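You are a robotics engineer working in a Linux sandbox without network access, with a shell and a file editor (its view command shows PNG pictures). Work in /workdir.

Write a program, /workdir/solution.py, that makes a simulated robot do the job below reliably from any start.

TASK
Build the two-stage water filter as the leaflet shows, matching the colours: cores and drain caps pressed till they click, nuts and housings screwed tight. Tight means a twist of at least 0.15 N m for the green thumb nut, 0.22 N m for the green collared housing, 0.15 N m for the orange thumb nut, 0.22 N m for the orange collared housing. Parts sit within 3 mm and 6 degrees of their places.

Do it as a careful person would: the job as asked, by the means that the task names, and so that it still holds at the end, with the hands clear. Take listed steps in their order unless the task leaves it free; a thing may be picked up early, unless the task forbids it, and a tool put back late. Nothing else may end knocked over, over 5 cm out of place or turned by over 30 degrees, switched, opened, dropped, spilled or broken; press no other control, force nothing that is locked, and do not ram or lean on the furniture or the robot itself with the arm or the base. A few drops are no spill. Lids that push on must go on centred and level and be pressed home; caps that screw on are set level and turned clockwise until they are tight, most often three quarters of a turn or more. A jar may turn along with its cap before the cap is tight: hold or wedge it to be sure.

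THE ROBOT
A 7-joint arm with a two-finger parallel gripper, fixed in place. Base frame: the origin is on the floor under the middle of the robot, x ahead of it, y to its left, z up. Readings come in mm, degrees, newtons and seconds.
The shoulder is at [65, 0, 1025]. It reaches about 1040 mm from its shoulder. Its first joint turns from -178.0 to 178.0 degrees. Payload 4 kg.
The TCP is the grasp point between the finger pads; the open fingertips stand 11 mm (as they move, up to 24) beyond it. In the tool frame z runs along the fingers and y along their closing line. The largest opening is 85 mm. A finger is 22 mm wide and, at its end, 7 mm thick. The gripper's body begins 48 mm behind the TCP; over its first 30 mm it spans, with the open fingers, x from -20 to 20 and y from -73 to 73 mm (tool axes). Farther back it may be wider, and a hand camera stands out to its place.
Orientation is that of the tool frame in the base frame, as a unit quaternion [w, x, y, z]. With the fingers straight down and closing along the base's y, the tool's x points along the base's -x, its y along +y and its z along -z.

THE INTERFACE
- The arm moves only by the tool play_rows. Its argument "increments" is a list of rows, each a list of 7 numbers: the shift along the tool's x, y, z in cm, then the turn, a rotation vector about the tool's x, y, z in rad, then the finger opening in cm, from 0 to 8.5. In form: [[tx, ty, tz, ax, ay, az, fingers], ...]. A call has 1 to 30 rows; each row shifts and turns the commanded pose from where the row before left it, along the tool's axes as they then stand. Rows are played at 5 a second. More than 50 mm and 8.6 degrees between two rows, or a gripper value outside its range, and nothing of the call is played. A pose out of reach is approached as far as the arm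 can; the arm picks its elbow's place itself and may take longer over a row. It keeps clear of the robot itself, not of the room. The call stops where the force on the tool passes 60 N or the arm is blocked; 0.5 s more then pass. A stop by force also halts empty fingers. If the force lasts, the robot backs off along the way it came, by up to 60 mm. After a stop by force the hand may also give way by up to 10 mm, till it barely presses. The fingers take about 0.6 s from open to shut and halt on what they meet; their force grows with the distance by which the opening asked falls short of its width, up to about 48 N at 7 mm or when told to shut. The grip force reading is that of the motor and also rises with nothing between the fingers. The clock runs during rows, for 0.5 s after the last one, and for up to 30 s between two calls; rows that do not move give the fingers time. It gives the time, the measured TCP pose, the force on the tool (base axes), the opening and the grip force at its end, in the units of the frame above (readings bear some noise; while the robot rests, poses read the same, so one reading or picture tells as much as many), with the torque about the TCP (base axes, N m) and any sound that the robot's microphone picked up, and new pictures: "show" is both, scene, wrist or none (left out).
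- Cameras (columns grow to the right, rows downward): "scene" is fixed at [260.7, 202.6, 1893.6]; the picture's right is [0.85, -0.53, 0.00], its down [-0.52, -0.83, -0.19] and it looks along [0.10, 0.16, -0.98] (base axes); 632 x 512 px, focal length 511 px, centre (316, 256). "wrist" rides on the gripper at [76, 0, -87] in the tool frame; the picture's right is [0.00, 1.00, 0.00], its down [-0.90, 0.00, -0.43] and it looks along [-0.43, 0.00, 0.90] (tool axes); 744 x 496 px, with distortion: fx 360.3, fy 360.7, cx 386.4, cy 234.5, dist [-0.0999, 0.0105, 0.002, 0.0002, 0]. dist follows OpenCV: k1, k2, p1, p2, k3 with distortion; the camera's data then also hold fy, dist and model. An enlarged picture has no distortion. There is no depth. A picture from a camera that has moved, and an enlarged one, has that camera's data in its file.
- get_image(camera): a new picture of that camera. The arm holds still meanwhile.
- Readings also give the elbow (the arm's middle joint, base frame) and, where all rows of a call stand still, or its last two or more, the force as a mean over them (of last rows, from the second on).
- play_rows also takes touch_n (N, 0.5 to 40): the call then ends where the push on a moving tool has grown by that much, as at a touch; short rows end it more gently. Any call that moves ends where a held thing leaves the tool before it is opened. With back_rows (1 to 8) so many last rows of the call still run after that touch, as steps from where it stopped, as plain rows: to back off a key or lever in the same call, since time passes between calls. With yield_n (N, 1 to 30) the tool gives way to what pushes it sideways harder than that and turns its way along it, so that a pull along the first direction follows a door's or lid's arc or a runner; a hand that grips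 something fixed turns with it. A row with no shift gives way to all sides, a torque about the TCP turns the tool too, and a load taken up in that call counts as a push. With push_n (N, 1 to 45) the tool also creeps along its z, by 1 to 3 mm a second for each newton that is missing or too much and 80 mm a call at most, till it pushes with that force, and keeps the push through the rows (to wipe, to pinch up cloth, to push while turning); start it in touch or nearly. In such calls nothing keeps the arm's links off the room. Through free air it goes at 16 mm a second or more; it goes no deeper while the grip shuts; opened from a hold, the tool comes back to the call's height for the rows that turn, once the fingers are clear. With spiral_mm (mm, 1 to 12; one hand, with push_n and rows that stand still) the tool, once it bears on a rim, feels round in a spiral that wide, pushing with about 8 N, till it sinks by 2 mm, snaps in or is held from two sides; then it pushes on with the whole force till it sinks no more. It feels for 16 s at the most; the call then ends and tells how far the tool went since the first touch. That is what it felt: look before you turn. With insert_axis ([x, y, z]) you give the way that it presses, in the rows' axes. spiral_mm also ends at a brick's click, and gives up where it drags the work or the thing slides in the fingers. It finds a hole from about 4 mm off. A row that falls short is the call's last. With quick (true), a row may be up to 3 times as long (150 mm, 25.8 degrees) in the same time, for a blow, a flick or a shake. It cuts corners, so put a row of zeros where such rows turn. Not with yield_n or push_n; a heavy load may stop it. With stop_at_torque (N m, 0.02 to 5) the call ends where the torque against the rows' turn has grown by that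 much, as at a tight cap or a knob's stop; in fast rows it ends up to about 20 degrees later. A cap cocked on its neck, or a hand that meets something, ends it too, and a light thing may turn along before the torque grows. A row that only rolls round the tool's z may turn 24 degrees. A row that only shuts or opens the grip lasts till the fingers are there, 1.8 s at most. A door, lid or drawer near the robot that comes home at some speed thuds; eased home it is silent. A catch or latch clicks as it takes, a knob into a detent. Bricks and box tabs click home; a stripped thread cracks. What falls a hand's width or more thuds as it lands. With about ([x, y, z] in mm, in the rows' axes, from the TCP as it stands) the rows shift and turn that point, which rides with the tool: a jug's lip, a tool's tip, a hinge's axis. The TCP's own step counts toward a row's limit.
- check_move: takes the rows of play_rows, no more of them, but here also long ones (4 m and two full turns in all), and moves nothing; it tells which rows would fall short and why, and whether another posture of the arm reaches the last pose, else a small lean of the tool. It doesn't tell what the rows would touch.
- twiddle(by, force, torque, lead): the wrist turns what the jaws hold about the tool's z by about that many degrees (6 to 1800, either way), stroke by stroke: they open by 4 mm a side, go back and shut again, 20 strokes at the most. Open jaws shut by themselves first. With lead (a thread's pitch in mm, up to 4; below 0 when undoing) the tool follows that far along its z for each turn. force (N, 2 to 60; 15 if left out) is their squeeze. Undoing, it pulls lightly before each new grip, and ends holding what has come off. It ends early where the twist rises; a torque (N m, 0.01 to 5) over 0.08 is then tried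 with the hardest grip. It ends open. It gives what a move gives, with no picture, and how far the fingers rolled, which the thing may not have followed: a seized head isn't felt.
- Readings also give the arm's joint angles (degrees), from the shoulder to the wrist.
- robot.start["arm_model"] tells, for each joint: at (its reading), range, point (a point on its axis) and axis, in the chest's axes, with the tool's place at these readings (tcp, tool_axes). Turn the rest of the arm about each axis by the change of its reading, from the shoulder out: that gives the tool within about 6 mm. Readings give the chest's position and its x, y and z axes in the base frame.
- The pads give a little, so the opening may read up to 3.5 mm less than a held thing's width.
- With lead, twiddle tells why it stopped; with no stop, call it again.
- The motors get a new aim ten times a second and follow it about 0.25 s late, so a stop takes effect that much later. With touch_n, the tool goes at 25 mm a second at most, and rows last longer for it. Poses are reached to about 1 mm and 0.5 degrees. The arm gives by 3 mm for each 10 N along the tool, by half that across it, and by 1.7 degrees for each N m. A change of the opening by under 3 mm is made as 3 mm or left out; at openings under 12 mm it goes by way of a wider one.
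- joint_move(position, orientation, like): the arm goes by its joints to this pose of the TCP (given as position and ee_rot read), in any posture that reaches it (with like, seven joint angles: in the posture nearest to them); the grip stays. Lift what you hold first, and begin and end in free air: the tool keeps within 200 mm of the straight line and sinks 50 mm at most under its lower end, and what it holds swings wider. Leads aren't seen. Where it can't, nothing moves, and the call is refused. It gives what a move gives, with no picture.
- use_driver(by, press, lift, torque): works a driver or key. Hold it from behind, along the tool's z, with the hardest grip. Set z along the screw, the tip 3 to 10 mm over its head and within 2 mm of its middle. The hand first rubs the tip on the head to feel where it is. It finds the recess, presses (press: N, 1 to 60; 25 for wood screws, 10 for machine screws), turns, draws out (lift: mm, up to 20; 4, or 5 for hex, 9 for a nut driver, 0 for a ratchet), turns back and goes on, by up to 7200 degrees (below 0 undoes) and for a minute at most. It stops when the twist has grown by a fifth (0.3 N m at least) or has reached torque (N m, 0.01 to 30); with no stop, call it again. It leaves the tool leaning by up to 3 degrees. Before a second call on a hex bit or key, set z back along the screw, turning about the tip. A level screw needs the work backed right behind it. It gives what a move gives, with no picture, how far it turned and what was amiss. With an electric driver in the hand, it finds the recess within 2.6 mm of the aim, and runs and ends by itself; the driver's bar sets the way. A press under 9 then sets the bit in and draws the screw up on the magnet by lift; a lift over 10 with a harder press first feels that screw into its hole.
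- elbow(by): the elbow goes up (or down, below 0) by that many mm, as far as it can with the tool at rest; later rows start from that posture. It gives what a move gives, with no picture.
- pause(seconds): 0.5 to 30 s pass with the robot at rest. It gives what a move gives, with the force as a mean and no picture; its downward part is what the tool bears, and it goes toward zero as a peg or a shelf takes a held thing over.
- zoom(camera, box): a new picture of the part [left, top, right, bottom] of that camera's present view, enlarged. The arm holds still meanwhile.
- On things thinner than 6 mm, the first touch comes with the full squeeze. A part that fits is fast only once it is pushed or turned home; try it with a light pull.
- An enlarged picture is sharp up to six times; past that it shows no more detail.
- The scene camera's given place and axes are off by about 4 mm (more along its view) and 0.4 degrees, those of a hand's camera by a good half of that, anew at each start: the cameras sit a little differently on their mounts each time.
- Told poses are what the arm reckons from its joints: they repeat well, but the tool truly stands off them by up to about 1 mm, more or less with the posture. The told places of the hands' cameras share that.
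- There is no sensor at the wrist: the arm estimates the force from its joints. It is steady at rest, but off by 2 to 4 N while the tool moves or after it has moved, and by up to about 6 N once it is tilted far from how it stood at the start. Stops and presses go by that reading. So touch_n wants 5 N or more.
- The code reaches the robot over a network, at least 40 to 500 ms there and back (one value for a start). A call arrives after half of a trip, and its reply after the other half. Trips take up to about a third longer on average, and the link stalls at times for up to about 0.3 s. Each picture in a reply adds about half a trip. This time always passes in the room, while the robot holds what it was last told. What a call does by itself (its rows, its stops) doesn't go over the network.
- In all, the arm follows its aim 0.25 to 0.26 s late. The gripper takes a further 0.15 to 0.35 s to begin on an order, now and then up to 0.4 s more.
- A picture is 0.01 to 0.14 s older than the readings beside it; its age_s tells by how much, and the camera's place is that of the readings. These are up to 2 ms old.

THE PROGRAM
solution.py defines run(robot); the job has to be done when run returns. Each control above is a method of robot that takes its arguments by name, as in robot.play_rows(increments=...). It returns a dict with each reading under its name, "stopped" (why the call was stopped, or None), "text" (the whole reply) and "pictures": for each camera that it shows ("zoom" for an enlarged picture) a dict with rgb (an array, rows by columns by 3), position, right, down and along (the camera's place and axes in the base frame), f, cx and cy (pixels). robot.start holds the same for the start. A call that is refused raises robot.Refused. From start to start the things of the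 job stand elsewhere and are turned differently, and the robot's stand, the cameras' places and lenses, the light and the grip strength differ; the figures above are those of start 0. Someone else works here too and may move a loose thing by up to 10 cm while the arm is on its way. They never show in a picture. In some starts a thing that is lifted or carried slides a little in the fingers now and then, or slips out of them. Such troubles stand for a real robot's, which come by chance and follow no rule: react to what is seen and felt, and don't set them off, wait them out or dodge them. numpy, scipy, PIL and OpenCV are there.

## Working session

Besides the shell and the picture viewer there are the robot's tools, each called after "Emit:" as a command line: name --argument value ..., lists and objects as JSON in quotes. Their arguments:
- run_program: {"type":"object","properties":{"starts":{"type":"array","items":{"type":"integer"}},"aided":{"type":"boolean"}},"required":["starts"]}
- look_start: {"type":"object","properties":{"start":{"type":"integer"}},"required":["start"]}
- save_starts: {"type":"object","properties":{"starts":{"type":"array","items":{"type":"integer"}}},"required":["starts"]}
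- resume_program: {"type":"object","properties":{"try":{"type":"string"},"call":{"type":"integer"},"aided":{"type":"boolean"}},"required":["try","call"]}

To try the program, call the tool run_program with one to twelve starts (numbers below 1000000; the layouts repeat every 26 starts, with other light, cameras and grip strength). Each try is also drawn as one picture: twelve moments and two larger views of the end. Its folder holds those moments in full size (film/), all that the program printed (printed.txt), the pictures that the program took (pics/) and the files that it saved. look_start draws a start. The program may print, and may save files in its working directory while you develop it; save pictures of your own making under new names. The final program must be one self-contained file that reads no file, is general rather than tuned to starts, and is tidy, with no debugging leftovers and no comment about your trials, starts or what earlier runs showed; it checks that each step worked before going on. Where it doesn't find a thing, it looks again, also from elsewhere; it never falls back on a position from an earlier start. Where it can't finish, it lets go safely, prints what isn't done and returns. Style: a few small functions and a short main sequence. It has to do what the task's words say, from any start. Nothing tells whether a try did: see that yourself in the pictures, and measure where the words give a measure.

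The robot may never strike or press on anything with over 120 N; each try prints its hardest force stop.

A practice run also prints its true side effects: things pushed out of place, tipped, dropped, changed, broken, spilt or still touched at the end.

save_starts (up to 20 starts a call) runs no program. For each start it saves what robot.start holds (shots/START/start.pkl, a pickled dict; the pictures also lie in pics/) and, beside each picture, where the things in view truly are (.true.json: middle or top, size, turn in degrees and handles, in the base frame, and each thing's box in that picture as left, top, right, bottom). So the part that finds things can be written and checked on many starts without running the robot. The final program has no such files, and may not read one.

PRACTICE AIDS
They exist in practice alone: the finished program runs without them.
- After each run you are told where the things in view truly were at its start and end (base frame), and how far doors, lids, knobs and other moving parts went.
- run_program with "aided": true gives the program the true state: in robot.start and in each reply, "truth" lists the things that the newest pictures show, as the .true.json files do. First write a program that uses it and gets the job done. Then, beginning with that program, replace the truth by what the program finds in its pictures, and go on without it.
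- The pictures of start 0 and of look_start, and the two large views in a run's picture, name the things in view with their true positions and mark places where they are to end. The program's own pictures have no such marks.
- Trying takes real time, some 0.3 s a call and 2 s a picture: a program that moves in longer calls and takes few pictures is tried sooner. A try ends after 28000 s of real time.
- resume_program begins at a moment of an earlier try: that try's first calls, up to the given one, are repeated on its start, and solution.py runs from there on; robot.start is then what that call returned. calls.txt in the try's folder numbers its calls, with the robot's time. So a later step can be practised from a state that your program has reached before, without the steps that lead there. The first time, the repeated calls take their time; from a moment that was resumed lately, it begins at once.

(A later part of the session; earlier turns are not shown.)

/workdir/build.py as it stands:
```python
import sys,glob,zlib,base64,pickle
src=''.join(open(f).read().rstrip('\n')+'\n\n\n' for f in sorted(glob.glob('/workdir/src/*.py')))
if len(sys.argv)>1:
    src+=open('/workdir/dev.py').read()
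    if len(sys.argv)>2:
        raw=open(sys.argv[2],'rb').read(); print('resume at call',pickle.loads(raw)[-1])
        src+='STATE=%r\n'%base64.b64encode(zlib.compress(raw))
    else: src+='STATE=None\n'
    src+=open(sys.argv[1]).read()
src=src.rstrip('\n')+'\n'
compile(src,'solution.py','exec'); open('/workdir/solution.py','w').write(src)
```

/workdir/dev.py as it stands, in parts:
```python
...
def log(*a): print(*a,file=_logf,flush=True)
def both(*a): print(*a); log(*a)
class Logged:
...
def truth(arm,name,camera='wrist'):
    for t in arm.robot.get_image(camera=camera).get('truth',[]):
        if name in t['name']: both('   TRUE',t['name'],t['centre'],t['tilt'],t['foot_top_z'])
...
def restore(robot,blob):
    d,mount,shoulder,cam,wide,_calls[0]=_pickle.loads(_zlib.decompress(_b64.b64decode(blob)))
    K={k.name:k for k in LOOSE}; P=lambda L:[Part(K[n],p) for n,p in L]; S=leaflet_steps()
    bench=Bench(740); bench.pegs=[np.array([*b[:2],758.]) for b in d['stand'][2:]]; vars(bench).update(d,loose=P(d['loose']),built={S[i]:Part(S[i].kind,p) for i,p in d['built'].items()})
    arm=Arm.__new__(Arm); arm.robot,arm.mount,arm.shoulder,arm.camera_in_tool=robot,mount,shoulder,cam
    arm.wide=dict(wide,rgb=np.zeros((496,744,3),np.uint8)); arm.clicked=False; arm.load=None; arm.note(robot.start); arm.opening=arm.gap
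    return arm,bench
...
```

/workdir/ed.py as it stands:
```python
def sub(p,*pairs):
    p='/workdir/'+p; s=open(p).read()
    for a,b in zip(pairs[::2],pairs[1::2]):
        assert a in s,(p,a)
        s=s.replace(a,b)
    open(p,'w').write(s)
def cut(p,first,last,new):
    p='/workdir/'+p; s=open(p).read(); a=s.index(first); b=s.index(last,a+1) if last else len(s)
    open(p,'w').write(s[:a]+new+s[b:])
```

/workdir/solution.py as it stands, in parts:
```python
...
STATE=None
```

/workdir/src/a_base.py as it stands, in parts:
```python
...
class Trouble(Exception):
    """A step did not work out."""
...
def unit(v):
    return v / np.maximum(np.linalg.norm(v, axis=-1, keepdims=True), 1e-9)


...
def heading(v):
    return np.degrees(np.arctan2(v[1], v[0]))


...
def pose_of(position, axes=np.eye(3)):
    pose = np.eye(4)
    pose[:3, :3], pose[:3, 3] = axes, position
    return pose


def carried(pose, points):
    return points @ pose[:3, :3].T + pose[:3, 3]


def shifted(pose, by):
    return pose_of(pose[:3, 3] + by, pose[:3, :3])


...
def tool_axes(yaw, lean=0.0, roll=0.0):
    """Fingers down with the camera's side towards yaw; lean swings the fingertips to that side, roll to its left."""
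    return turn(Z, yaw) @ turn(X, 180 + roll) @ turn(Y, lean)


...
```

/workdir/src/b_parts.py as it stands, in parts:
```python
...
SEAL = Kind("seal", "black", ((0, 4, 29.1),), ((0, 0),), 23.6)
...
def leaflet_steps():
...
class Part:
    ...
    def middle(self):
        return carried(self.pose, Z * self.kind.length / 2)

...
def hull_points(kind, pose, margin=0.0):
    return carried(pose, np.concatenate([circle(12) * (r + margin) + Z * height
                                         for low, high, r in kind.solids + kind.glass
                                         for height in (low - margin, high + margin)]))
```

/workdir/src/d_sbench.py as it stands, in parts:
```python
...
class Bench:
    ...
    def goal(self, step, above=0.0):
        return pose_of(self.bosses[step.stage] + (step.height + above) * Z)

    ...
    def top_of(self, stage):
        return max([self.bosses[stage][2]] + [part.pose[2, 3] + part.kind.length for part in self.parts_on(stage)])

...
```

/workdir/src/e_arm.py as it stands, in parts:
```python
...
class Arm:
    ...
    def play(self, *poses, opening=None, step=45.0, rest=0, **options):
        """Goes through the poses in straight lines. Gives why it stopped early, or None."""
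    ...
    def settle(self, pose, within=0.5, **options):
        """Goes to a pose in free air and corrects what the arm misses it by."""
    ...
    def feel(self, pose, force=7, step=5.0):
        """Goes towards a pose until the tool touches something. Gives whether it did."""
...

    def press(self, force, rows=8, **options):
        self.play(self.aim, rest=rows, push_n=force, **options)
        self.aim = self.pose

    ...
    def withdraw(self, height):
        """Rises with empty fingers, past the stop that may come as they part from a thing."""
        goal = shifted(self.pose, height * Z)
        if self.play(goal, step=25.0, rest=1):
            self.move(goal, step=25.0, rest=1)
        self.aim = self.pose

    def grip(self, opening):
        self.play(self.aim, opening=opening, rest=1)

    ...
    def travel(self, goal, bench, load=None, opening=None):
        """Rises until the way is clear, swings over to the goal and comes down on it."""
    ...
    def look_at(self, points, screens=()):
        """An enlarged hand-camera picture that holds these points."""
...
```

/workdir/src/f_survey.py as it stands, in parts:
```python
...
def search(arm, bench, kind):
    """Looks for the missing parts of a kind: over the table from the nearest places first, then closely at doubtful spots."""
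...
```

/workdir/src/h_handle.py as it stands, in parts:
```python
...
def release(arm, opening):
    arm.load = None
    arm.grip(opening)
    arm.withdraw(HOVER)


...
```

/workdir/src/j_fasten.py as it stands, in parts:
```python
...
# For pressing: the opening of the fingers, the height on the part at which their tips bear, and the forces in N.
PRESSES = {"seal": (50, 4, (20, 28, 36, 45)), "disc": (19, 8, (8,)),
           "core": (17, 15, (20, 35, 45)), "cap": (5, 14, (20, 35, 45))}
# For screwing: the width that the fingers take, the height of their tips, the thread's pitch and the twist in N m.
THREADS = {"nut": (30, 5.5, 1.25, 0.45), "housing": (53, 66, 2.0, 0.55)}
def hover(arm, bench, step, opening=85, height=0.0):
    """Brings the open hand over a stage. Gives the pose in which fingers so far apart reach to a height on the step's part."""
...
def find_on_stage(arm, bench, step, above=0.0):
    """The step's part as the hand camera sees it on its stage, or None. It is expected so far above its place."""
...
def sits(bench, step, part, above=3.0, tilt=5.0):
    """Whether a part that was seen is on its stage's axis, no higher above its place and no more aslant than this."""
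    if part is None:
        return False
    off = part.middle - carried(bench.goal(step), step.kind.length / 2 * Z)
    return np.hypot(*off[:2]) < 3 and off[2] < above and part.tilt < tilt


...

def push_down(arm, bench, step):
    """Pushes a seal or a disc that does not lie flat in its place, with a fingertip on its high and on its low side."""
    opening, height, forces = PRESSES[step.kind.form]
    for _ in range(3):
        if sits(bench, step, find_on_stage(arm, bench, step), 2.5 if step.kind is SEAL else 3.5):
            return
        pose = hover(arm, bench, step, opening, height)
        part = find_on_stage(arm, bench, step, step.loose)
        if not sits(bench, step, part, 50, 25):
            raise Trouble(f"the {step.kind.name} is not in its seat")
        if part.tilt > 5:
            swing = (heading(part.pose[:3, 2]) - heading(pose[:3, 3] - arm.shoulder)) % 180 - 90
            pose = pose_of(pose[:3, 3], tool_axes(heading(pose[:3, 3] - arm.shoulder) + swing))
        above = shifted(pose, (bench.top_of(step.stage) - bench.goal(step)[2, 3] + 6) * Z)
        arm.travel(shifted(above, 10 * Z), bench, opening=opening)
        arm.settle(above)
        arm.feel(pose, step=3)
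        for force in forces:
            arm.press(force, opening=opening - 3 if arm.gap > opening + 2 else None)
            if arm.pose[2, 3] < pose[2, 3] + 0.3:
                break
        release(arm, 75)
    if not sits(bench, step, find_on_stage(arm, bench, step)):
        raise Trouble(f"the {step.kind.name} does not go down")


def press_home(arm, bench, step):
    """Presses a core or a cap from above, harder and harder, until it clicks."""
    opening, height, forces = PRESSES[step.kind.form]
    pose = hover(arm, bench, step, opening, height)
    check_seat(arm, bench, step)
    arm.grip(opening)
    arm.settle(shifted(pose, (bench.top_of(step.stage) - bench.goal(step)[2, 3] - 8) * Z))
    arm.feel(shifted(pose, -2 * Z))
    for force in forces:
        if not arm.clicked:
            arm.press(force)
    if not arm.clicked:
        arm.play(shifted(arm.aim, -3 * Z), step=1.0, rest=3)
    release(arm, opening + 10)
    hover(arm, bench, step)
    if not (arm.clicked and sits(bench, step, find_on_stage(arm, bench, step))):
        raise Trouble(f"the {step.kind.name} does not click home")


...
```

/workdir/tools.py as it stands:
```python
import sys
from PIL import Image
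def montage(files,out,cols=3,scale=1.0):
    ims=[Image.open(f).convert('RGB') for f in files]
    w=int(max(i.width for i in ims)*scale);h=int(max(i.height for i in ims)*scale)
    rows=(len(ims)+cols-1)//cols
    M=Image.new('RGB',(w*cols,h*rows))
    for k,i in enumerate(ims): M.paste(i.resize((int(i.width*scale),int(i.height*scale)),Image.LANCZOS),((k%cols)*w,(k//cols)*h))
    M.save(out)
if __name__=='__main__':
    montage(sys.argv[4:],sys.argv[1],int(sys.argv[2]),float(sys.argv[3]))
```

```bash
cd /workdir && python3 tools.py /tmp/m.png 3 0.6 runs/036_start26/fit_0{23,26,27,30,33,42}.jpg; ls runs/036_start26/film | head -20
```

```text
00_0s.png
01_31s.png
02_71s.png
03_94s.png
04_125s.png
05_157s.png
06_208s.png
07_261s.png
08_328s.png
09_409s.png
10_536s.png
11_660s.png
```

View /tmp/m.png

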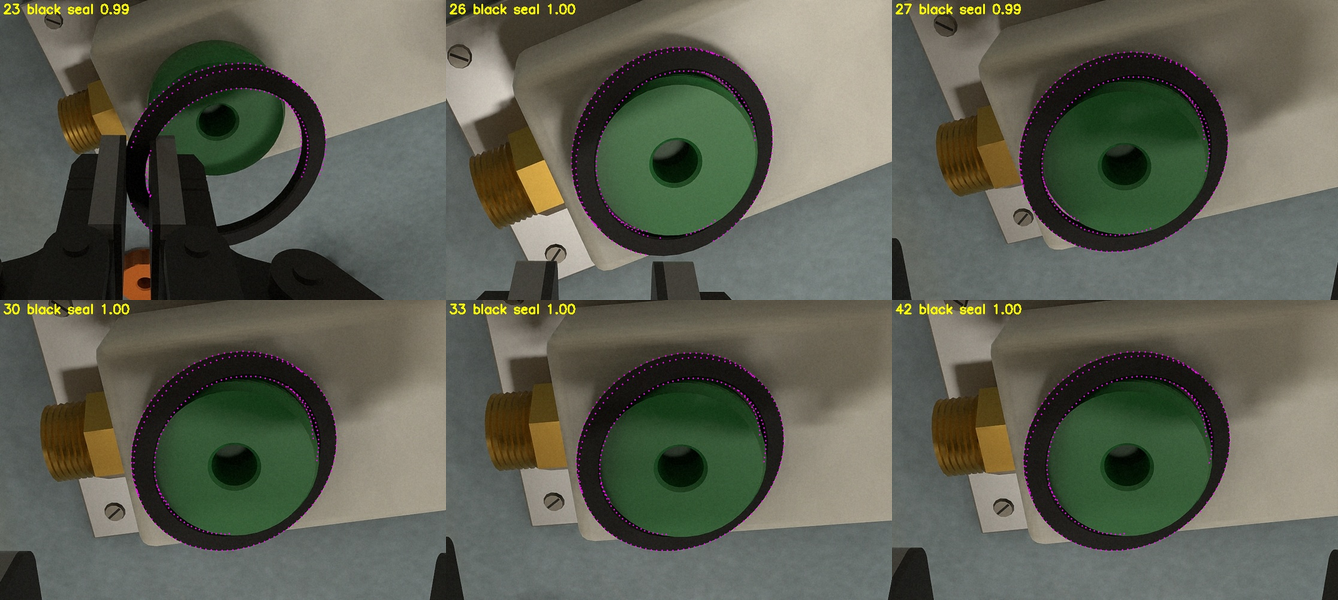

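```bash
cd /workdir && cat > exp.py <<'EOF'
def run(robot):
    robot=Logged(robot); arm,bench=restore(robot,STATE)
    step=leaflet_steps()[0]; bench.built[step]=Part(SEAL,bench.goal(step,9))
    bench.loose=[p for p in bench.loose if not(p.kind is SEAL and p.middle[0]>650)]
    pose=hover(arm,bench,step,50,4)
    part=find_on_stage(arm,bench,step,9)
    both('normal',part.pose[:3,2]*100,'head',heading(part.pose[:3,2]),part.pose[:3,3],bench.bosses)
    truth(arm,'seal')
    swing = (heading(part.pose[:3, 2]) - heading(pose[:3, 3] - arm.shoulder)) % 180 - 90
    pose = pose_of(pose[:3, 3], tool_axes(heading(pose[:3, 3] - arm.shoulder) + swing))
    both('y',pose[:3,1]*100)
    arm.travel(shifted(pose,32*Z),bench,opening=50)
    arm.settle(shifted(pose,22*Z))
    for i,h in enumerate((18,15,12,9,5,1)):
        arm.play(shifted(pose,h*Z),step=1.5,rest=2)
        both(h,arm.pose[:3,3],_last['wrist_force'],arm.gap,arm.squeeze)
        v=arm.look_at(hull_points(SEAL,part.pose,8)); cv2.imwrite(f'v{i}.jpg',v.rgb[:,:,::-1]); truth(arm,'seal')
    arm.grip(75); truth(arm,'seal')
    arm.withdraw(50); truth(arm,'seal')
EOF
python3 build.py exp.py runs/036_start26/state_00.pkl
```

```text
resume at call 28
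```

Emit:
resume_program --try "036_start26" --call 77 --aided true

```text
start 26: the program ran to its end; ended at 164 s after 27 calls; force stops 0; side effects: none; picture: runs/037_start26/film.png
truly, at the start (base frame, mm): housing seal middle [605.0, 243.0, 760.0], turned -39.0 degrees; white felt pad middle [243.0, 544.0, 745.0], turned 120.0 degrees; black carbon disc middle [223.0, 736.0, 745.0], turned -144.0 degrees; white felt pad middle [219.0, 644.0, 745.0], turned 17.0 degrees; black carbon disc middle [186.0, 502.0, 745.0], turned 137.0 degrees; white felt pad middle [255.0, 398.0, 745.0], turned -39.0 degrees; housing seal middle [677.0, 185.0, 760.0], turned -39.0 degrees; yellow strainer disc middle [70.0, 609.0, 744.0], turned -139.0 degrees; blue softener ring middle [88.0, 697.0, 746.0], turned 117.0 degrees; blue softener ring middle [319.0, 726.0, 746.0], turned -118.0 degrees; blue softener ring middle [390.0, 567.0, 746.0], turned -130.0 degrees; yellow strainer disc middle [427.0, 620.0, 744.0], turned -119.0 degrees; green core tube middle [338.0, 336.0, 752.0], turned 160.0 degrees; green thumb nut middle [471.0, 536.0, 745.0], turned -48.0 degrees; green collared housing middle [787.0, 122.0, 768.0], turned -3.0 degrees; red drain cap middle [768.0, 353.0, 747.0], turned -109.0 degrees
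truly, at the end (base frame, mm): housing seal middle [606.0, 240.0, 760.0], turned -45.0 degrees; white felt pad middle [243.0, 544.0, 745.0], turned 120.0 degrees; black carbon disc middle [223.0, 736.0, 745.0], turned -144.0 degrees; white felt pad middle [219.0, 644.0, 745.0], turned 17.0 degrees; black carbon disc middle [186.0, 502.0, 745.0], turned 137.0 degrees; white felt pad middle [255.0, 398.0, 745.0], turned -39.0 degrees; housing seal middle [448.0, 451.0, 795.0], turned -38.0 degrees; yellow strainer disc middle [70.0, 609.0, 744.0], turned -139.0 degrees; blue softener ring middle [88.0, 697.0, 746.0], turned 117.0 degrees; blue softener ring middle [319.0, 726.0, 746.0], turned -118.0 degrees; blue softener ring middle [390.0, 567.0, 746.0], turned -130.0 degrees; yellow strainer disc middle [427.0, 620.0, 744.0], turned -119.0 degrees; green core tube middle [338.0, 336.0, 752.0], turned 160.0 degrees; green thumb nut middle [471.0, 536.0, 745.0], turned -48.0 degrees; green collared housing middle [787.0, 122.0, 768.0], turned -3.0 degrees; red drain cap middle [768.0, 353.0, 747.0], turned -109.0 degrees
normal [ 15.4 -20.5  96.7] head -52.96385801502265 [446.8 451.9 794.6] {'green': array([446.9, 452.1, 800.2]), 'orange': array([521.9, 376.9, 800.2])}
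   TRUE housing seal [606.0, 240.0, 760.0] 0 [758.0, 762.0]
   TRUE housing seal [448.0, 451.0, 795.0] 15 [784.0, 806.0]
y [ 60.2 -79.8   0. ]
18 [447.  451.8 827.2] [-0.5, -1.5, -0.6] 50.4 0.1
   TRUE housing seal [606.0, 240.0, 760.0] 0 [758.0, 762.0]
   TRUE housing seal [448.0, 451.0, 795.0] 15 [784.0, 806.0]
15 [446.9 451.9 824.5] [0.1, -1.6, -0.6] 50.4 0.1
   TRUE housing seal [606.0, 240.0, 760.0] 0 [758.0, 762.0]
   TRUE housing seal [448.0, 451.0, 795.0] 15 [785.0, 806.0]
12 [447.2 452.4 822.9] [-0.8, -2.6, 2.4] 50.4 1.1
   TRUE housing seal [606.0, 240.0, 760.0] 0 [758.0, 762.0]
   TRUE housing seal [448.0, 451.0, 795.0] 14 [785.0, 805.0]
9 [446.5 453.2 818.8] [-0.9, 1.0, 0.6] 50.9 1.3
   TRUE housing seal [606.0, 240.0, 760.0] 0 [758.0, 762.0]
   TRUE housing seal [448.0, 451.0, 795.0] 14 [785.0, 805.0]
5 [446.6 453.  814.5] [-1.0, 2.1, 1.1] 50.9 1.3
   TRUE housing seal [606.0, 240.0, 760.0] 0 [758.0, 762.0]
   TRUE housing seal [448.0, 451.0, 795.0] 14 [785.0, 805.0]
1 [446.6 452.9 812. ] [-2.1, 1.6, 2.5] 50.9 1.5
   TRUE housing seal [606.0, 240.0, 760.0] 0 [758.0, 762.0]
   TRUE housing seal [448.0, 451.0, 795.0] 14 [785.0, 805.0]
   TRUE housing seal [606.0, 240.0, 760.0] 0 [758.0, 762.0]
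   TRUE housing seal [448.0, 451.0, 795.0] 14 [785.0, 805.0]
   TRUE housing seal [606.0, 240.0, 760.0] 0 [758.0, 762.0]
   TRUE housing seal [448.0, 451.0, 795.0] 14 [785.0, 805.0]
```

```bash
cd /workdir && python3 tools.py /tmp/m.png 3 0.6 runs/037_start26/v{0,1,2,3,4,5}.jpg
```

```text
(no output)
```

View /tmp/m.png

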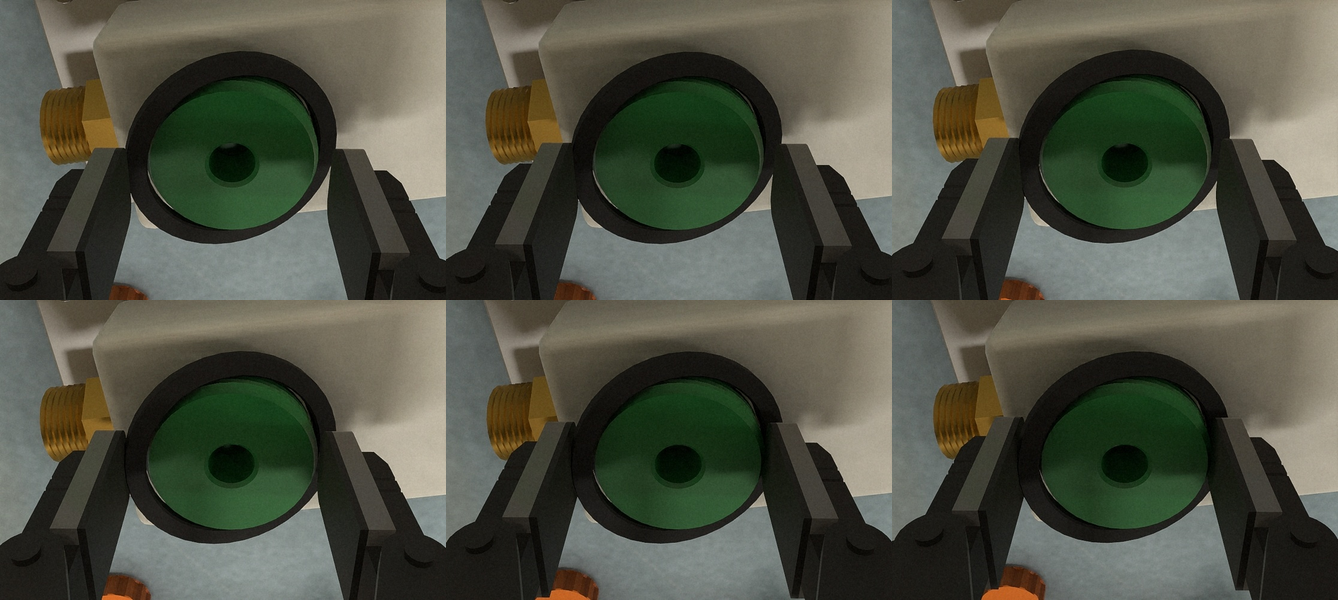

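```bash
cd /workdir && for r in runs/036_*; do echo $r; python3 - $r <<'EOF'
import sys,re
L=open(sys.argv[1]+'/log.txt').read().split('\n')
out=[];on=False
for l in L:
    if l.startswith('## step 2'): break
    if l.startswith(' > tip_seal'): out.append('T')
    if l.startswith(' > drop_seal'): out.append('\n   drop'); on=1
    if on==1 and ' loc ' in l: out.append('hand '+re.search(r'tilt \S+',l)[0]); on=2
    if on==2 and 'touch_n' in l: out.append(re.search(r'\[[^]]*\]',l)[0]+(' TOUCH' if 'TOUCH' in l else '')); on=0
    if l.startswith('   stage'): out.append('| '+l[9:].strip())
    if 'push_n' in l: out.append('P'+re.search(r"push_n': (\d+)",l)[1]+':'+re.search(r'([\d.]+)\] F',l)[1])
print(' '.join(out)[:900])
EOF
done
```

```text
runs/036_start2
T T 
   drop hand tilt 5.0 [439.7, 403.4, 824.7] TOUCH | [-0.5  0.1  7.6] tilt 7.5 1.00 | [-0.6  0.3  8.5] tilt 8.1 0.99 P20:809.1 P28:808.2 | [-0.7  0.5  6.5] tilt 13.3 1.00 | [-0.4  0.2  7.1] tilt 13.0 1.00 P20:817.8 P28:816.3 P36:817.4 P45:817.1 | [-0.3  0.5  4.9] tilt 6.0 1.00 | [-0.4  0.2  5.3] tilt 5.8 1.00 P20:811.5 P28:808.1 | [0.1 0.3 0. ] tilt 0.0 1.00 T T 
   drop hand tilt 4.3 [507.5, 324.0, 824.8] TOUCH | [-0.2  0.2 11.9] tilt 4.9 1.00 | [-0.7  0.4 12.4] tilt 4.8 1.00 P20:808.9 | [-0.   0.1  0.3] tilt 0.4 1.00
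runs/036_start26
T T T 
   drop hand tilt 10.6 [436.8, 474.7, 824.3] TOUCH | [ 0.1 -0.3 10.5] tilt 15.2 1.00 | [ 0.1 -0.3 10.4] tilt 14.6 0.99 P20:808.1 | [ 0.4 -0.2  9.5] tilt 17.0 1.00 | [ 0.3 -0.2  9.2] tilt 16.8 1.00 P20:808.1 | [ 0.1 -0.2  9.4] tilt 17.3 1.00 | [ 0.2 -0.3  9.3] tilt 17.1 1.00 P20:808.0 | [ 0.1 -0.5  9.1] tilt 17.2 1.00 | [ 0.8 -0.5  9.1] tilt 17.2 0.99 | [ 0.7 -0.4  9.3] tilt 17.2 1.00 | [ 0.7 -0.5  9.2] tilt 17.3 0.99 P20:808.0 | [ 0.3 -0.1  9.1] tilt 17.2 1.00 | [ 0.2 -0.4  9. ] tilt 17.2 1.00 P20:808.1 | [ 0.3 -0.1  9.4] tilt 17.2 1.00 | [ 0.3 -0.3  9.5] tilt 17.4 1.00 P20:807.6 | [ 0.3 -0.2  9.3] tilt 17.3 1.00 | [ 0.9 -0.4  9.1] tilt 17.4 1.00 | [ 0.9 -0.3  9. ] tilt 17.3 1.00 | [ 0.5 -0.2  9.3] tilt 17.5 1.00 P20:808.0 | [ 0.3 -0.2  9.1] tilt 17.2 1.00 | [ 0.1 -0.3  9.1] tilt 17.1 1.00 P20:807.9 | [ 0.2 -0.5  9. ] tilt 17.1 1.00 | [ 0.1 -0.4  9.1] tilt 17.2 1.00 P20:808.2 | [ 
runs/036_start27
T 
   drop hand tilt 3.9 [397.0, 363.6, 824.6] TOUCH | [-0.5  0.3 13. ] tilt 3.7 1.00 | [-0.8  0.5 13.6] tilt 2.6 1.00 P20:810.7 P28:808.3 | [-0.5  0.5  0. ] tilt 0.2 1.00 T 
   drop hand tilt 1.4 [472.1, 286.1, 825.3] TOUCH | [-0.2 -0.3  8.4] tilt 7.9 1.00 | [-0.4  0.1  9.2] tilt 8.1 1.00 P20:808.6 | [0.1 0.4 0.2] tilt 0.1 1.00
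runs/036_start29
T 
   drop hand tilt 2.5 [396.7, 432.4, 825.0] TOUCH | [-0.6  0.2 12.7] tilt 7.0 1.00 | [-0.8  0.1 12.7] tilt 6.7 1.00 P20:813.8 P28:808.1 | [-0.1 -0.2  0.1] tilt 0.4 1.00 T 
   drop hand tilt 14.0 [468.4, 359.7, 823.0] TOUCH | [-0.3 -0.7  7.6] tilt 12.3 1.00 | [-0.5 -0.6  8.2] tilt 12.1 1.00 P20:808.2 | [-0.1 -0.4  0. ] tilt 0.8 1.00
runs/036_start30
T 
   drop hand tilt 18.7 [293.4, 476.4, 822.7] TOUCH | [-0.  -0.3  9.2] tilt 14.9 1.00 | [-0.  -0.4  9.7] tilt 15.1 1.00 P20:820.5 P28:818.2 P36:818.0 P45:817.8 | [-0.6 -0.7  0.4] tilt 0.3 1.00 T 
   drop hand tilt 23.5 [376.6, 405.0, 821.6] TOUCH | [-0.7 -0.4  8.5] tilt 14.3 1.00 | [-0.7 -0.3  9.2] tilt 14.4 1.00 P20:808.7 | [-0.5  0.2  0.7] tilt 0.6 1.00
runs/036_start31
T 
   drop hand tilt 8.5 [497.1, 326.0, 824.0] TOUCH | [ 0.3  1.  12.9] tilt 6.4 1.00 | [ 0.6  1.  13. ] tilt 5.3 1.00 P20:822.1 P28:821.6 P36:822.2 P45:821.8 | [ 1.5  0.3 13. ] tilt 5.7 1.00 | [ 1.4  0.2 13. ] tilt 5.4 1.00 P20:821.6 P28:822.6 P36:822.1 P45:821.6 | [ 1.6  0.5 13.3] tilt 3.6 1.00 | [ 1.4  0.7 13.5] tilt 3.6 1.00 P20:822.2 P28:821.7 P36:822.6 P45:821.9 | [ 1.3  0.3 13.5] tilt 2.9 1.00 | [ 1.2  0.5 13.7] tilt 2.8 1.00 | [-0.1 -0.3 11.2] tilt 4.7 1.00 | [-0.1 -0.3 11.2] tilt 4.7 1.00 | [ 0.2 -0.3 11.1] tilt 4.8 1.00 P20:808.2 | [0.3 0.4 0.6] tilt 1.0 1.00 T 
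   drop hand tilt 1.8 [477.2, 218.2, 824.7] TOUCH | [-0.6  0.3 10. ] tilt 4.4 1.00 | [-0.5  0.4 10.9] tilt 4.2 1.00 P20:810.6 P28:808.2 | [0.5 0.7 0.6] tilt 0.2 1.00
runs/036_start32
T 
   drop hand tilt 21.9 [359.2, 473.5, 822.3] TOUCH | [-0.1 -0.9 11. ] tilt 10.8 1.00 | [ 0.2 -0.3 11.5] tilt 11.0 1.00 P20:815.3 P28:808.4 | [0.4 0.  0.3] tilt 0.1 1.00 T 
   drop hand tilt 15.6 [445.9, 402.6, 823.1] TOUCH | [-0.6 -0.6  9.9] tilt 8.5 1.00 | [-0.5 -0.2 10.1] tilt 8.2 1.00 P20:808.6 | [0.2 0.  0.3] tilt 0.3 1.00
runs/036_start34
T 
   drop hand tilt 12.2 [361.7, 543.6, 824.8] TOUCH | [-0.4 -0.5 11.3] tilt 6.7 1.00 | [ 0.  -0.4 11.9] tilt 6.0 1.00 P20:813.3 P28:809.0 | [0.1 0.2 0.5] tilt 0.3 1.00 T 
   drop hand tilt 8.6 [438.1, 468.2, 825.0] TOUCH | [-0.3  0.1 10.7] tilt 14.4 1.00 | [-0.6 -0.3 11. ] tilt 12.8 1.00 P20:816.2 P28:809.5 | [ 0.3 -0.3  0.6] tilt 0.2 0.99
runs/036_start7
T 
   drop hand tilt 15.1 [314.6, 424.5, 823.4] TOUCH | [ 0.2  0.  12.3] tilt 9.0 1.00 | [ 0.1  0.  11.8] tilt 11.2 1.00 P20:812.5 P28:808.3 | [0.7 0.1 0.1] tilt 2.9 1.00 T 
   drop hand tilt 4.2 [392.5, 346.7, 824.6] TOUCH | [-0.1  0.  11.6] tilt 11.3 1.00 | [-0.6  0.1 12. ] tilt 10.4 1.00 P20:808.6 | [-0.   0.6 -0.3] tilt 2.5 1.00
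runs/036_start9
T 
   drop hand tilt 12.4 [358.9, 472.4, 823.3] TOUCH | [-0.8 -0.3 12.5] tilt 4.1 1.00 | [-0.4 -0.2 12.7] tilt 3.7 1.00 P20:808.2 | [0.1 0.1 0.6] tilt 0.2 1.00 T 
   drop hand tilt 8.9 [430.0, 389.9, 823.6] TOUCH | [-0.5 -0.3  9.7] tilt 14.8 1.00 | [-0.4  0.2  9.8] tilt 13.6 1.00 P20:812.7 P28:807.8 | [0.2 0.3 0.6] tilt 0.7 1.00
```

```bash
cd /workdir && rm -rf /tmp/src_036 && cp -r src /tmp/src_036 && python3 - <<'EOF'
from ed import *
cut('src/j_fasten.py','def push_down(','def press_home(','''def push_down(arm, bench, step):
    """Pushes a seal or a disc that does not lie flat in its place, with a fingertip on either side.

    The finger on its high side first wipes outwards, which draws it off a rim that it may have caught on.
    """
    opening, height, forces = PRESSES[step.kind.form]
    goal = bench.goal(step)[:3, 3]
    for _ in range(3):
        if sits(bench, step, find_on_stage(arm, bench, step), 2.5 if step.kind is SEAL else 3.5):
            return
        pose = hover(arm, bench, step, opening, height)
        part = find_on_stage(arm, bench, step, step.loose)
        if not sits(bench, step, part, 50, 25):
            raise Trouble(f"the {step.kind.name} is not in its seat")
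        high = unit((goal - carried(part.pose, 20 * Z)) * [1, 1, 0])
        ahead = heading(goal - arm.shoulder)
        pose = pose_of(pose[:3, 3] - WIPE * high, tool_axes(ahead + (heading(high) - ahead) % 180 - 90))
        above = shifted(pose, (bench.top_of(step.stage) - goal[2] + 6) * Z)
        arm.travel(shifted(above, 10 * Z), bench, opening=opening)
        arm.settle(above)
        arm.feel(pose, step=3)
        arm.press(forces[0], slide=(WIPE + 1) * high)
        for force in forces[1:]:
            if arm.pose[2, 3] > pose[2, 3] + 0.3:
                arm.press(force, opening=opening - 3 if arm.gap > opening + 2 else None)
        release(arm, 75)
    if not sits(bench, step, find_on_stage(arm, bench, step)):
        raise Trouble(f"the {step.kind.name} does not go down")


''')
sub('src/j_fasten.py','"seal": (50, 4, (20, 28, 36, 45)), "disc": (19, 8, (8,))','"seal": (49, 4, (12, 20, 28, 36, 45)), "disc": (21, 8, (8,))',
 '# For screwing','WIPE = 3\n# For screwing')
sub('src/e_arm.py','''    def press(self, force, rows=8, **options):
        self.play(self.aim, rest=rows, push_n=force, **options)
''','''    def press(self, force, slide=0 * X, **options):
        """Pushes along the tool with a force, sliding so far over what it bears on."""
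        self.play(shifted(self.aim, slide), step=0.6, rest=8, push_n=force, **options)
''')
EOF
grep -n "\.press(" src/*.py
cat > exp.py <<'EOF'
def run(robot):
    robot=Logged(robot); arm,bench=restore(robot,STATE)
    step=leaflet_steps()[len(bench.built)]; bench.built[step]=Part(SEAL,bench.goal(step,9))
    try: push_down(arm,bench,step); both('OK')
    except Trouble as e: both('Trouble',e)
    print(''.join(l[:150]+'\n' for l in re.sub(r' q \[[^]]*\]','',open('log.txt').read()).split('\n') if 'stage' in l or 'push_n' in l or 'touch_n' in l))
import re
EOF
python3 build.py exp.py runs/036_start26/state_00.pkl; for r in 036_start31 036_start2 036_start30; do W=80 ./L ${r}/ "drop_seal" "push_n" 2>/dev/null | grep -B2 -m1 " loc .*of 1 "; done; for r in 036_start31 036_start2 036_start30; do echo $r; grep -B1 -A1 "gap 1[56]\.[0-9] 0" runs/$r/log.txt | head -8 | cut -c1-90; done
```

```text
src/h_handle.py:183:            arm.press(10, spiral_mm=4, insert_axis=(-arm.pose[2, :3]).tolist())
src/j_fasten.py:75:        arm.press(forces[0], slide=(WIPE + 1) * high)
src/j_fasten.py:78:                arm.press(force, opening=opening - 3 if arm.gap > opening + 2 else None)
src/j_fasten.py:94:            arm.press(force)
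resume at call 28
036_start31
    77 play 2  t 174.0 [497.7, 327.1, 825.2] F [0.9, 0.5, 1.4] gap 7.6 41.0 q [ 34  46  -6
    78 play 2  t 175.4 [497.7, 327.1, 825.2] F [0.8, 0.5, 1.5] gap 16.3 0.0 q [ 34  46  -6
    79 play 4  t 176.9 [497.9, 327.1, 895.8] F [1.3, -1.1, 1.1] gap 16.3 0.1 q [ 34  41  -
      loc 20 black seal [484.  305.  789.8] tilt 10.5 of 1 share 0.95
--
    177 play 2  t 355.6 [476.6, 219.2, 825.5] F [0.6, -2.8, 2.1] gap 7.6 40.6 q [23 38 -2 
    178 play 2  t 357.0 [476.6, 219.5, 825.7] F [0.6, -1.5, 2.5] gap 16.3 0.1 q [23 38 -2 
    179 play 4  t 358.5 [475.9, 219.6, 896.2] F [1.3, 1.3, 0.8] gap 16.3 0.0 q [23 31 -2 9
036_start2
    63 play 2  t 125.9 [439.8, 403.6, 825.8] F [0.0, 0.9, 0.0] gap 7.6 47.9 q [ 51  44   7
    64 play 2  t 127.3 [439.8, 403.6, 825.8] F [0.0, 0.8, 0.0] gap 15.9 0.0 q [ 51  44   7
    65 play 4  t 128.8 [440.1, 403.0, 895.9] F [0.0, 1.0, 0.1] gap 15.9 0.0 q [ 51  38   8
      loc 22 black seal [446.3 381.6 791.3] tilt 7.5 of 1 share 1.00
--
    134 play 2  t 244.2 [506.8, 324.6, 825.8] F [1.2, 0.1, 0.8] gap 7.6 47.9 q [33 44 -2 8
    135 play 2  t 245.7 [506.9, 324.6, 825.8] F [1.3, 0.2, 0.7] gap 16.4 0.1 q [33 44 -2 8
    136 play 4  t 247.1 [506.6, 324.8, 895.8] F [0.6, 1.0, -1.1] gap 16.4 0.2 q [33 39 -3 
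036_start30
    62 play 2  t 129.4 [293.7, 476.5, 823.8] F [-1.0, 0.0, 0.3] gap 8.1 45.7 q [ 74  49  1
    63 play 2  t 130.8 [293.8, 476.6, 823.7] F [-0.7, -0.5, 0.0] gap 16.5 0.0 q [ 74  49  
    64 play 4  t 132.3 [294.6, 476.8, 894.3] F [-0.4, -0.5, -1.0] gap 16.5 0.0 q [ 73  44 
      loc 20 black seal [304.4 448.  785.7] tilt 12.0 of 1 share 0.88
--
    105 play 2  t 203.5 [376.2, 406.0, 823.0] F [1.8, 0.2, -0.1] gap 8.1 45.9 q [ 65  50  
    106 play 2  t 204.8 [376.2, 406.0, 823.0] F [1.9, 0.2, -0.3] gap 16.5 0.1 q [ 65  50  
    107 play 4  t 206.3 [376.2, 406.1, 893.6] F [0.3, 0.0, -0.3] gap 16.5 0.0 q [ 65  45  
```

Emit:
resume_program --try "036_start26" --call 107

```text
start 26: the program ran to its end; ended at 248 s after 31 calls; force stops 0; side effects: none; picture: runs/038_start26/film.png
truly, at the start (base frame, mm): housing seal middle [605.0, 243.0, 760.0], turned -39.0 degrees; white felt pad middle [243.0, 544.0, 745.0], turned 120.0 degrees; black carbon disc middle [223.0, 736.0, 745.0], turned -144.0 degrees; white felt pad middle [219.0, 644.0, 745.0], turned 17.0 degrees; black carbon disc middle [186.0, 502.0, 745.0], turned 137.0 degrees; white felt pad middle [255.0, 398.0, 745.0], turned -39.0 degrees; housing seal middle [677.0, 185.0, 760.0], turned -39.0 degrees; yellow strainer disc middle [70.0, 609.0, 744.0], turned -139.0 degrees; blue softener ring middle [88.0, 697.0, 746.0], turned 117.0 degrees; blue softener ring middle [319.0, 726.0, 746.0], turned -118.0 degrees; blue softener ring middle [390.0, 567.0, 746.0], turned -130.0 degrees; yellow strainer disc middle [427.0, 620.0, 744.0], turned -119.0 degrees; green core tube middle [338.0, 336.0, 752.0], turned 160.0 degrees; green thumb nut middle [471.0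, 536.0, 745.0], turned -48.0 degrees; green collared housing middle [787.0, 122.0, 768.0], turned -3.0 degrees; red drain cap middle [768.0, 353.0, 747.0], turned -109.0 degrees
truly, at the end (base frame, mm): housing seal middle [606.0, 240.0, 760.0], turned -45.0 degrees; white felt pad middle [243.0, 544.0, 745.0], turned 120.0 degrees; black carbon disc middle [223.0, 736.0, 745.0], turned -144.0 degrees; white felt pad middle [219.0, 644.0, 745.0], turned 17.0 degrees; black carbon disc middle [186.0, 502.0, 745.0], turned 137.0 degrees; white felt pad middle [255.0, 398.0, 745.0], turned -39.0 degrees; housing seal middle [447.0, 452.0, 786.0], turned -39.0 degrees; yellow strainer disc middle [70.0, 609.0, 744.0], turned -139.0 degrees; blue softener ring middle [88.0, 697.0, 746.0], turned 117.0 degrees; blue softener ring middle [319.0, 726.0, 746.0], turned -118.0 degrees; blue softener ring middle [390.0, 567.0, 746.0], turned -130.0 degrees; yellow strainer disc middle [427.0, 620.0, 744.0], turned -119.0 degrees; green core tube middle [338.0, 336.0, 752.0], turned 160.0 degrees; green thumb nut middle [471.0, 536.0, 745.0], turned -48.0 degrees; green collared housing middle [787.0, 122.0, 768.0], turned -3.0 degrees; red drain cap middle [768.0, 353.0, 747.0], turned -109.0 degrees
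OK
   stage [ 0.2 -0.3  9. ] tilt 17.2 1.00
   stage [ 0.1 -0.2  9.4] tilt 17.1 1.00
    37 play 8 {'touch_n': 7} t 204.0 [448.6, 450.0, 824.9] F [-0.8, -2.6, 0.8] gap 49.2 0.0 stopped in row 6: TOUCH 
    38 play 15 {'push_n': 12} t 207.6 [444.5, 456.0, 821.6] F [-3.7, -2.9, 12.8] gap 51.1 5.1  
    39 play 9 {'push_n': 20} t 210.4 [443.5, 457.7, 822.1] F [-6.6, -2.1, 20.4] gap 48.0 5.3  
    40 play 9 {'push_n': 28} t 212.7 [443.4, 457.8, 821.9] F [-9.7, -4.3, 28.3] gap 48.7 8.4  
    41 play 9 {'push_n': 36} t 215.8 [449.4, 451.7, 818.5] F [-3.9, -11.9, 31.8] gap 48.7 13.1  
    42 play 9 {'push_n': 45} t 218.1 [448.3, 460.1, 787.6] F [-2.2, -3.4, 5.8] gap 71.3 11.5 stopped in row 9: the held thing left the tool; the comma
   stage [-0.  -0.1  8.7] tilt 9.5 1.00
   stage [ 0.1 -0.   8.6] tilt 9.2 1.00
    54 play 8 {'touch_n': 7} t 238.4 [449.1, 451.4, 815.9] F [-0.3, -1.1, -0.6] gap 49.2 0.2 stopped in row 8: TOUCH 
    55 play 15 {'push_n': 12} t 241.9 [448.1, 452.0, 813.7] F [0.3, -4.7, 11.8] gap 49.9 3.3  
    56 play 9 {'push_n': 20} t 244.3 [447.2, 453.1, 808.6] F [-4.1, -6.1, 21.0] gap 50.4 5.4  
   stage [-0.2  0.4  0.8] tilt 0.7 1.00
```

```bash
cd /workdir && python3 - <<'EOF'
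from ed import *
cut('src/j_fasten.py','        pose = pose_of(pose[:3, 3] - WIPE','        release(arm, 75)','''        pose = pose_of(pose[:3, 3], tool_axes(ahead + (heading(high) - ahead) % 180 - 90))
        above = shifted(pose, (bench.top_of(step.stage) - goal[2] + 6) * Z - WIPE * high)
        arm.travel(shifted(above, 10 * Z), bench, opening=opening)
        arm.settle(above)
        arm.feel(shifted(pose, -WIPE * high), step=3)
        arm.play(shifted(arm.aim, -GIVE * forces[0] * Z), step=1.5)
        arm.play(shifted(arm.aim, (WIPE + 1) * high), step=0.7)
        for force in forces[1:] * 2:
            if arm.pose[2, 3] > pose[2, 3] + 0.3:
                arm.play(shifted(pose, (arm.pose[2, 3] - pose[2, 3] - GIVE * force) * Z), step=1.5, rest=2)
''')
sub('src/j_fasten.py','WIPE = 3','WIPE, GIVE = 3, 0.3','(12, 20, 28, 36, 45)','(14, 20, 28, 36)')
sub('src/e_arm.py','''    def press(self, force, slide=0 * X, **options):
        """Pushes along the tool with a force, sliding so far over what it bears on."""
        self.play(shifted(self.aim, slide), step=0.6, rest=8, push_n=force, **options)
''','''    def press(self, force, **options):
        self.play(self.aim, rest=8, push_n=force, **options)
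''')
sub('exp.py',"if 'stage' in l or 'push_n' in l or 'touch_n' in l","if 'stage' in l or re.search(r'gap (4|5|6)',l)")
EOF
python3 build.py exp.py runs/036_start26/state_00.pkl
```

```text
resume at call 28
```

Emit:
resume_program --try "036_start26" --call 107

```text
start 26: the program ran to its end; ended at 269 s after 53 calls; force stops 0; side effects: none; picture: runs/039_start26/film.png
truly, at the start (base frame, mm): housing seal middle [605.0, 243.0, 760.0], turned -39.0 degrees; white felt pad middle [243.0, 544.0, 745.0], turned 120.0 degrees; black carbon disc middle [223.0, 736.0, 745.0], turned -144.0 degrees; white felt pad middle [219.0, 644.0, 745.0], turned 17.0 degrees; black carbon disc middle [186.0, 502.0, 745.0], turned 137.0 degrees; white felt pad middle [255.0, 398.0, 745.0], turned -39.0 degrees; housing seal middle [677.0, 185.0, 760.0], turned -39.0 degrees; yellow strainer disc middle [70.0, 609.0, 744.0], turned -139.0 degrees; blue softener ring middle [88.0, 697.0, 746.0], turned 117.0 degrees; blue softener ring middle [319.0, 726.0, 746.0], turned -118.0 degrees; blue softener ring middle [390.0, 567.0, 746.0], turned -130.0 degrees; yellow strainer disc middle [427.0, 620.0, 744.0], turned -119.0 degrees; green core tube middle [338.0, 336.0, 752.0], turned 160.0 degrees; green thumb nut middle [471.0, 536.0, 745.0], turned -48.0 degrees; green collared housing middle [787.0, 122.0, 768.0], turned -3.0 degrees; red drain cap middle [768.0, 353.0, 747.0], turned -109.0 degrees
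truly, at the end (base frame, mm): housing seal middle [606.0, 240.0, 760.0], turned -45.0 degrees; white felt pad middle [243.0, 544.0, 745.0], turned 120.0 degrees; black carbon disc middle [223.0, 736.0, 745.0], turned -144.0 degrees; white felt pad middle [219.0, 644.0, 745.0], turned 17.0 degrees; black carbon disc middle [186.0, 502.0, 745.0], turned 137.0 degrees; white felt pad middle [255.0, 398.0, 745.0], turned -39.0 degrees; housing seal middle [447.0, 452.0, 786.0], turned -39.0 degrees; yellow strainer disc middle [70.0, 609.0, 744.0], turned -139.0 degrees; blue softener ring middle [88.0, 697.0, 746.0], turned 117.0 degrees; blue softener ring middle [319.0, 726.0, 746.0], turned -118.0 degrees; blue softener ring middle [390.0, 567.0, 746.0], turned -130.0 degrees; yellow strainer disc middle [427.0, 620.0, 744.0], turned -119.0 degrees; green core tube middle [338.0, 336.0, 752.0], turned 160.0 degrees; green thumb nut middle [471.0, 536.0, 745.0], turned -48.0 degrees; green collared housing middle [787.0, 122.0, 768.0], turned -3.0 degrees; red drain cap middle [768.0, 353.0, 747.0], turned -109.0 degrees
1.9  
    41 play 5  t 210.8 [444.5, 455.6, 821.6] F [-3.7, 0.1, 9.2] gap 50.9 3.5  
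    42 play 5  t 212.4 [444.3, 455.9, 821.4] F [-4.8, -0.9, 13.9] gap 51.1 5.7  
    43 play 6  t 214.2 [445.3, 455.2, 822.2] F [-3.5, -0.2, 8.6] gap 50.9 3.7  
    44 play 4  t 215.6 [444.6, 456.2, 821.5] F [-4.1, 0.4, 10.0] gap 51.1 4.7  
    45 play 5  t 217.2 [444.4, 456.4, 821.3] F [-5.3, -1.2, 15.0] gap 51.6 5.8  
   stage [ 0.3 -0.1  9.1] tilt 16.1 1.00
   stage [ 0.1 -0.3  9.4] tilt 15.4 1.00
    51 play 6  t 226.7 [449.1, 450.3, 841.1] F [-0.1, -0.8, -0.1] gap 49.2 0.1  
    52 play 2  t 227.7 [449.4, 450.3, 830.6] F [-0.1, -1.0, -1.7] gap 49.2 0.1  
    53 play 2  t 228.6 [449.5, 450.4, 830.9] F [-0.1, -1.0, -1.7] gap 49.2 0.0  
    54 play 2  t 229.6 [448.4, 449.6, 832.2] F [-0.9, -0.6, -0.7] gap 49.2 0.2  
    55 play 2  t 230.6 [449.2, 449.3, 830.7] F [-0.2, -0.3, -0.3] gap 49.2 0.0  
    56 play 8 {'touch_n': 7} t 232.3 [448.8, 450.7, 824.4] F [-1.0, 1.0, 0.4] gap 49.2 0.2 stopped in row 6: TOUCH 
    57 play 3  t 233.5 [448.7, 450.8, 823.7] F [-1.4, 0.7, 4.6] gap 49.7 1.0  
    58 play 6  t 235.2 [446.4, 453.0, 822.7] F [-0.4, 1.0, 4.1] gap 49.7 0.3  
    59 play 5  t 236.8 [447.2, 451.8, 819.5] F [0.2, 0.4, 4.4] gap 49.7 0.6  
    60 play 6  t 238.6 [447.0, 451.7, 816.3] F [-1.0, -0.1, 6.9] gap 49.7 0.5  
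    61 play 6  t 240.3 [447.3, 452.2, 814.1] F [-0.8, -1.2, 11.2] gap 49.9 2.8  
    62 play 4  t 241.7 [447.4, 452.2, 814.0] F [0.3, -0.4, 8.0] gap 49.7 2.0  
    63 play 4  t 243.1 [447.3, 452.2, 813.9] F [-0.7, -1.1, 10.8] gap 49.9 2.3  
    64 play 4  t 244.6 [447.3, 452.4, 811.7] F [-1.1, -1.2, 11.1] gap 49.9 2.6  
   stage [0.6 0.  3.8] tilt 0.4 1.00
   stage [0.7 0.  4.2] tilt 0.5 1.00
    70 play 10  t 253.8 [450.1, 451.3, 841.3] F [-0.3, -1.1, -0.5] gap 49.2 0.0  
    71 play 2  t 254.7 [449.6, 451.1, 831.1] F [-0.4, -1.1, -0.4] gap 49.2 0.2  
    72 play 2  t 255.7 [449.7, 452.0, 831.6] F [-1.0, -1.0, -0.3] gap 49.2 0.0  
    73 play 8 {'touch_n': 7} t 257.9 [449.5, 452.0, 812.2] F [-1.6, -2.8, 4.7] gap 49.7 1.8  
    74 play 3  t 259.1 [449.6, 452.0, 811.9] F [-3.1, -4.5, 10.5] gap 49.9 2.9  
    75 play 6  t 260.9 [448.9, 452.1, 811.3] F [1.7, -4.1, 9.0] gap 49.9 2.3  
    76 play 3  t 262.1 [449.0, 452.2, 811.3] F [-0.4, -5.2, 8.7] gap 49.7 1.8  
    77 play 4  t 263.5 [449.1, 452.2, 811.0] F [-1.0, -5.9, 11.5] gap 49.9 2.5  
    78 play 4  t 264.9 [449.0, 452.1, 809.0] F [-0.7, -4.4, 13.5] gap 49.9 2.8  
   stage [0.5 0.1 0.9] tilt 0.6 1.00
```

```bash
cd /workdir && sed -E 's/ +/ /g' runs/039_start26/log.txt | cut -c1-150 | sed -n 1,32p
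```

```text
 > push_down
 loc 1 black seal [446. 450.3 783.7] tilt 5.8 of 1 share 0.86
 loc 2 black seal [446.8 451.7 788.3] tilt 9.9 of 3 share 0.88
 loc 3 black seal [447.1 451.8 793.4] tilt 17.3 of 9 share 0.99
 stage [ 0.3 -0.3 9.2] tilt 17.3 0.99
 30 play 6 t 196.1 [446.7, 452.4, 856.5] F [1.3, -1.4, -1.2] gap 85.2 0.0 q [52 48 5 68 -4 64 -7] 
 loc 4 black seal [447.4 451.3 794.6] tilt 12.0 of 1 share 0.85
 loc 5 black seal [446.7 451.6 788.6] tilt 9.1 of 3 share 0.88
 loc 6 black seal [447.1 451.9 793.5] tilt 17.1 of 9 share 1.00
 stage [ 0.2 -0.2 9.3] tilt 17.1 1.00
 32 play 6 t 199.2 [449.3, 450.2, 840.8] F [0.8, -1.0, -0.1] gap 49.2 0.1 q [52 49 5 69 -4 62 -7] 
 33 play 2 t 200.2 [449.2, 450.3, 831.3] F [0.6, -0.4, -1.9] gap 49.2 0.0 q [51 50 5 70 -4 60 -7] 
 34 play 2 t 201.1 [449.2, 450.3, 831.5] F [0.5, -0.5, -2.0] gap 49.2 0.1 q [51 50 5 70 -4 60 -7] 
 35 play 2 t 202.1 [449.2, 450.2, 831.4] F [0.6, -0.4, -2.0] gap 49.2 0.0 q [51 50 5 70 -4 60 -7] 
 36 play 2 t 203.1 [448.0, 449.4, 831.3] F [1.3, -0.9, -1.3] gap 49.2 0.1 q [51 49 4 71 -4 59 -7] 
 37 play 8 {'touch_n': 7} t 204.7 [448.1, 449.5, 825.0] F [0.7, -1.4, -0.9] gap 49.2 0.1 q [51 50 4 71 -4 59 -7] stopped in row 5: TOUCH 
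 38 play 3 t 205.9 [448.3, 450.0, 824.6] F [-0.7, -2.1, 4.7] gap 49.7 0.9 q [51 50 4 71 -4 59 -7] 
 39 play 6 t 207.6 [446.3, 453.2, 823.7] F [-0.3, -2.3, 3.1] gap 49.7 0.5 q [52 50 4 70 -4 59 -8] 
 40 play 5 t 209.2 [446.0, 453.7, 822.9] F [-2.3, -1.9, 6.4] gap 49.9 1.9 q [51 50 4 70 -4 59 -7] 
 41 play 5 t 210.8 [444.5, 455.6, 821.6] F [-3.7, 0.1, 9.2] gap 50.9 3.5 q [51 50 4 70 -4 59 -7] 
 42 play 5 t 212.4 [444.3, 455.9, 821.4] F [-4.8, -0.9, 13.9] gap 51.1 5.7 q [51 50 4 70 -4 59 -7] 
 43 play 6 t 214.2 [445.3, 455.2, 822.2] F [-3.5, -0.2, 8.6] gap 50.9 3.7 q [51 50 4 70 -4 59 -7] 
 44 play 4 t 215.6 [444.6, 456.2, 821.5] F [-4.1, 0.4, 10.0] gap 51.1 4.7 q [51 50 4 70 -4 59 -7] 
 45 play 5 t 217.2 [444.4, 456.4, 821.3] F [-5.3, -1.2, 15.0] gap 51.6 5.8 q [52 51 4 70 -4 59 -7] 
 46 play 2 t 219.5 [444.6, 455.7, 821.7] F [-1.5, -0.5, -1.2] gap 75.6 0.1 q [51 50 4 70 -4 59 -7] 
 47 play 5 t 221.1 [444.2, 456.1, 892.0] F [0.8, -1.3, -1.6] gap 75.6 0.0 q [52 46 4 66 -4 68 -8] 
 loc 7 black seal [446.7 451.1 784.7] tilt 6.2 of 1 share 0.89
 loc 8 black seal [447.2 452. 793.2] tilt 15.9 of 3 share 1.00
 loc 9 black seal [447.2 452. 793.3] tilt 16.1 of 9 share 1.00
 stage [ 0.3 -0.1 9.1] tilt 16.1 1.00
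 49 play 6 t 224.3 [446.8, 452.1, 856.0] F [-0.8, -1.2, -0.2] gap 85.2 0.0 q [51 48 4 68 -3 64 -7] 
 loc 10 black seal [446.9 451.8 793.6] tilt 15.4 of 1 share 1.00
```

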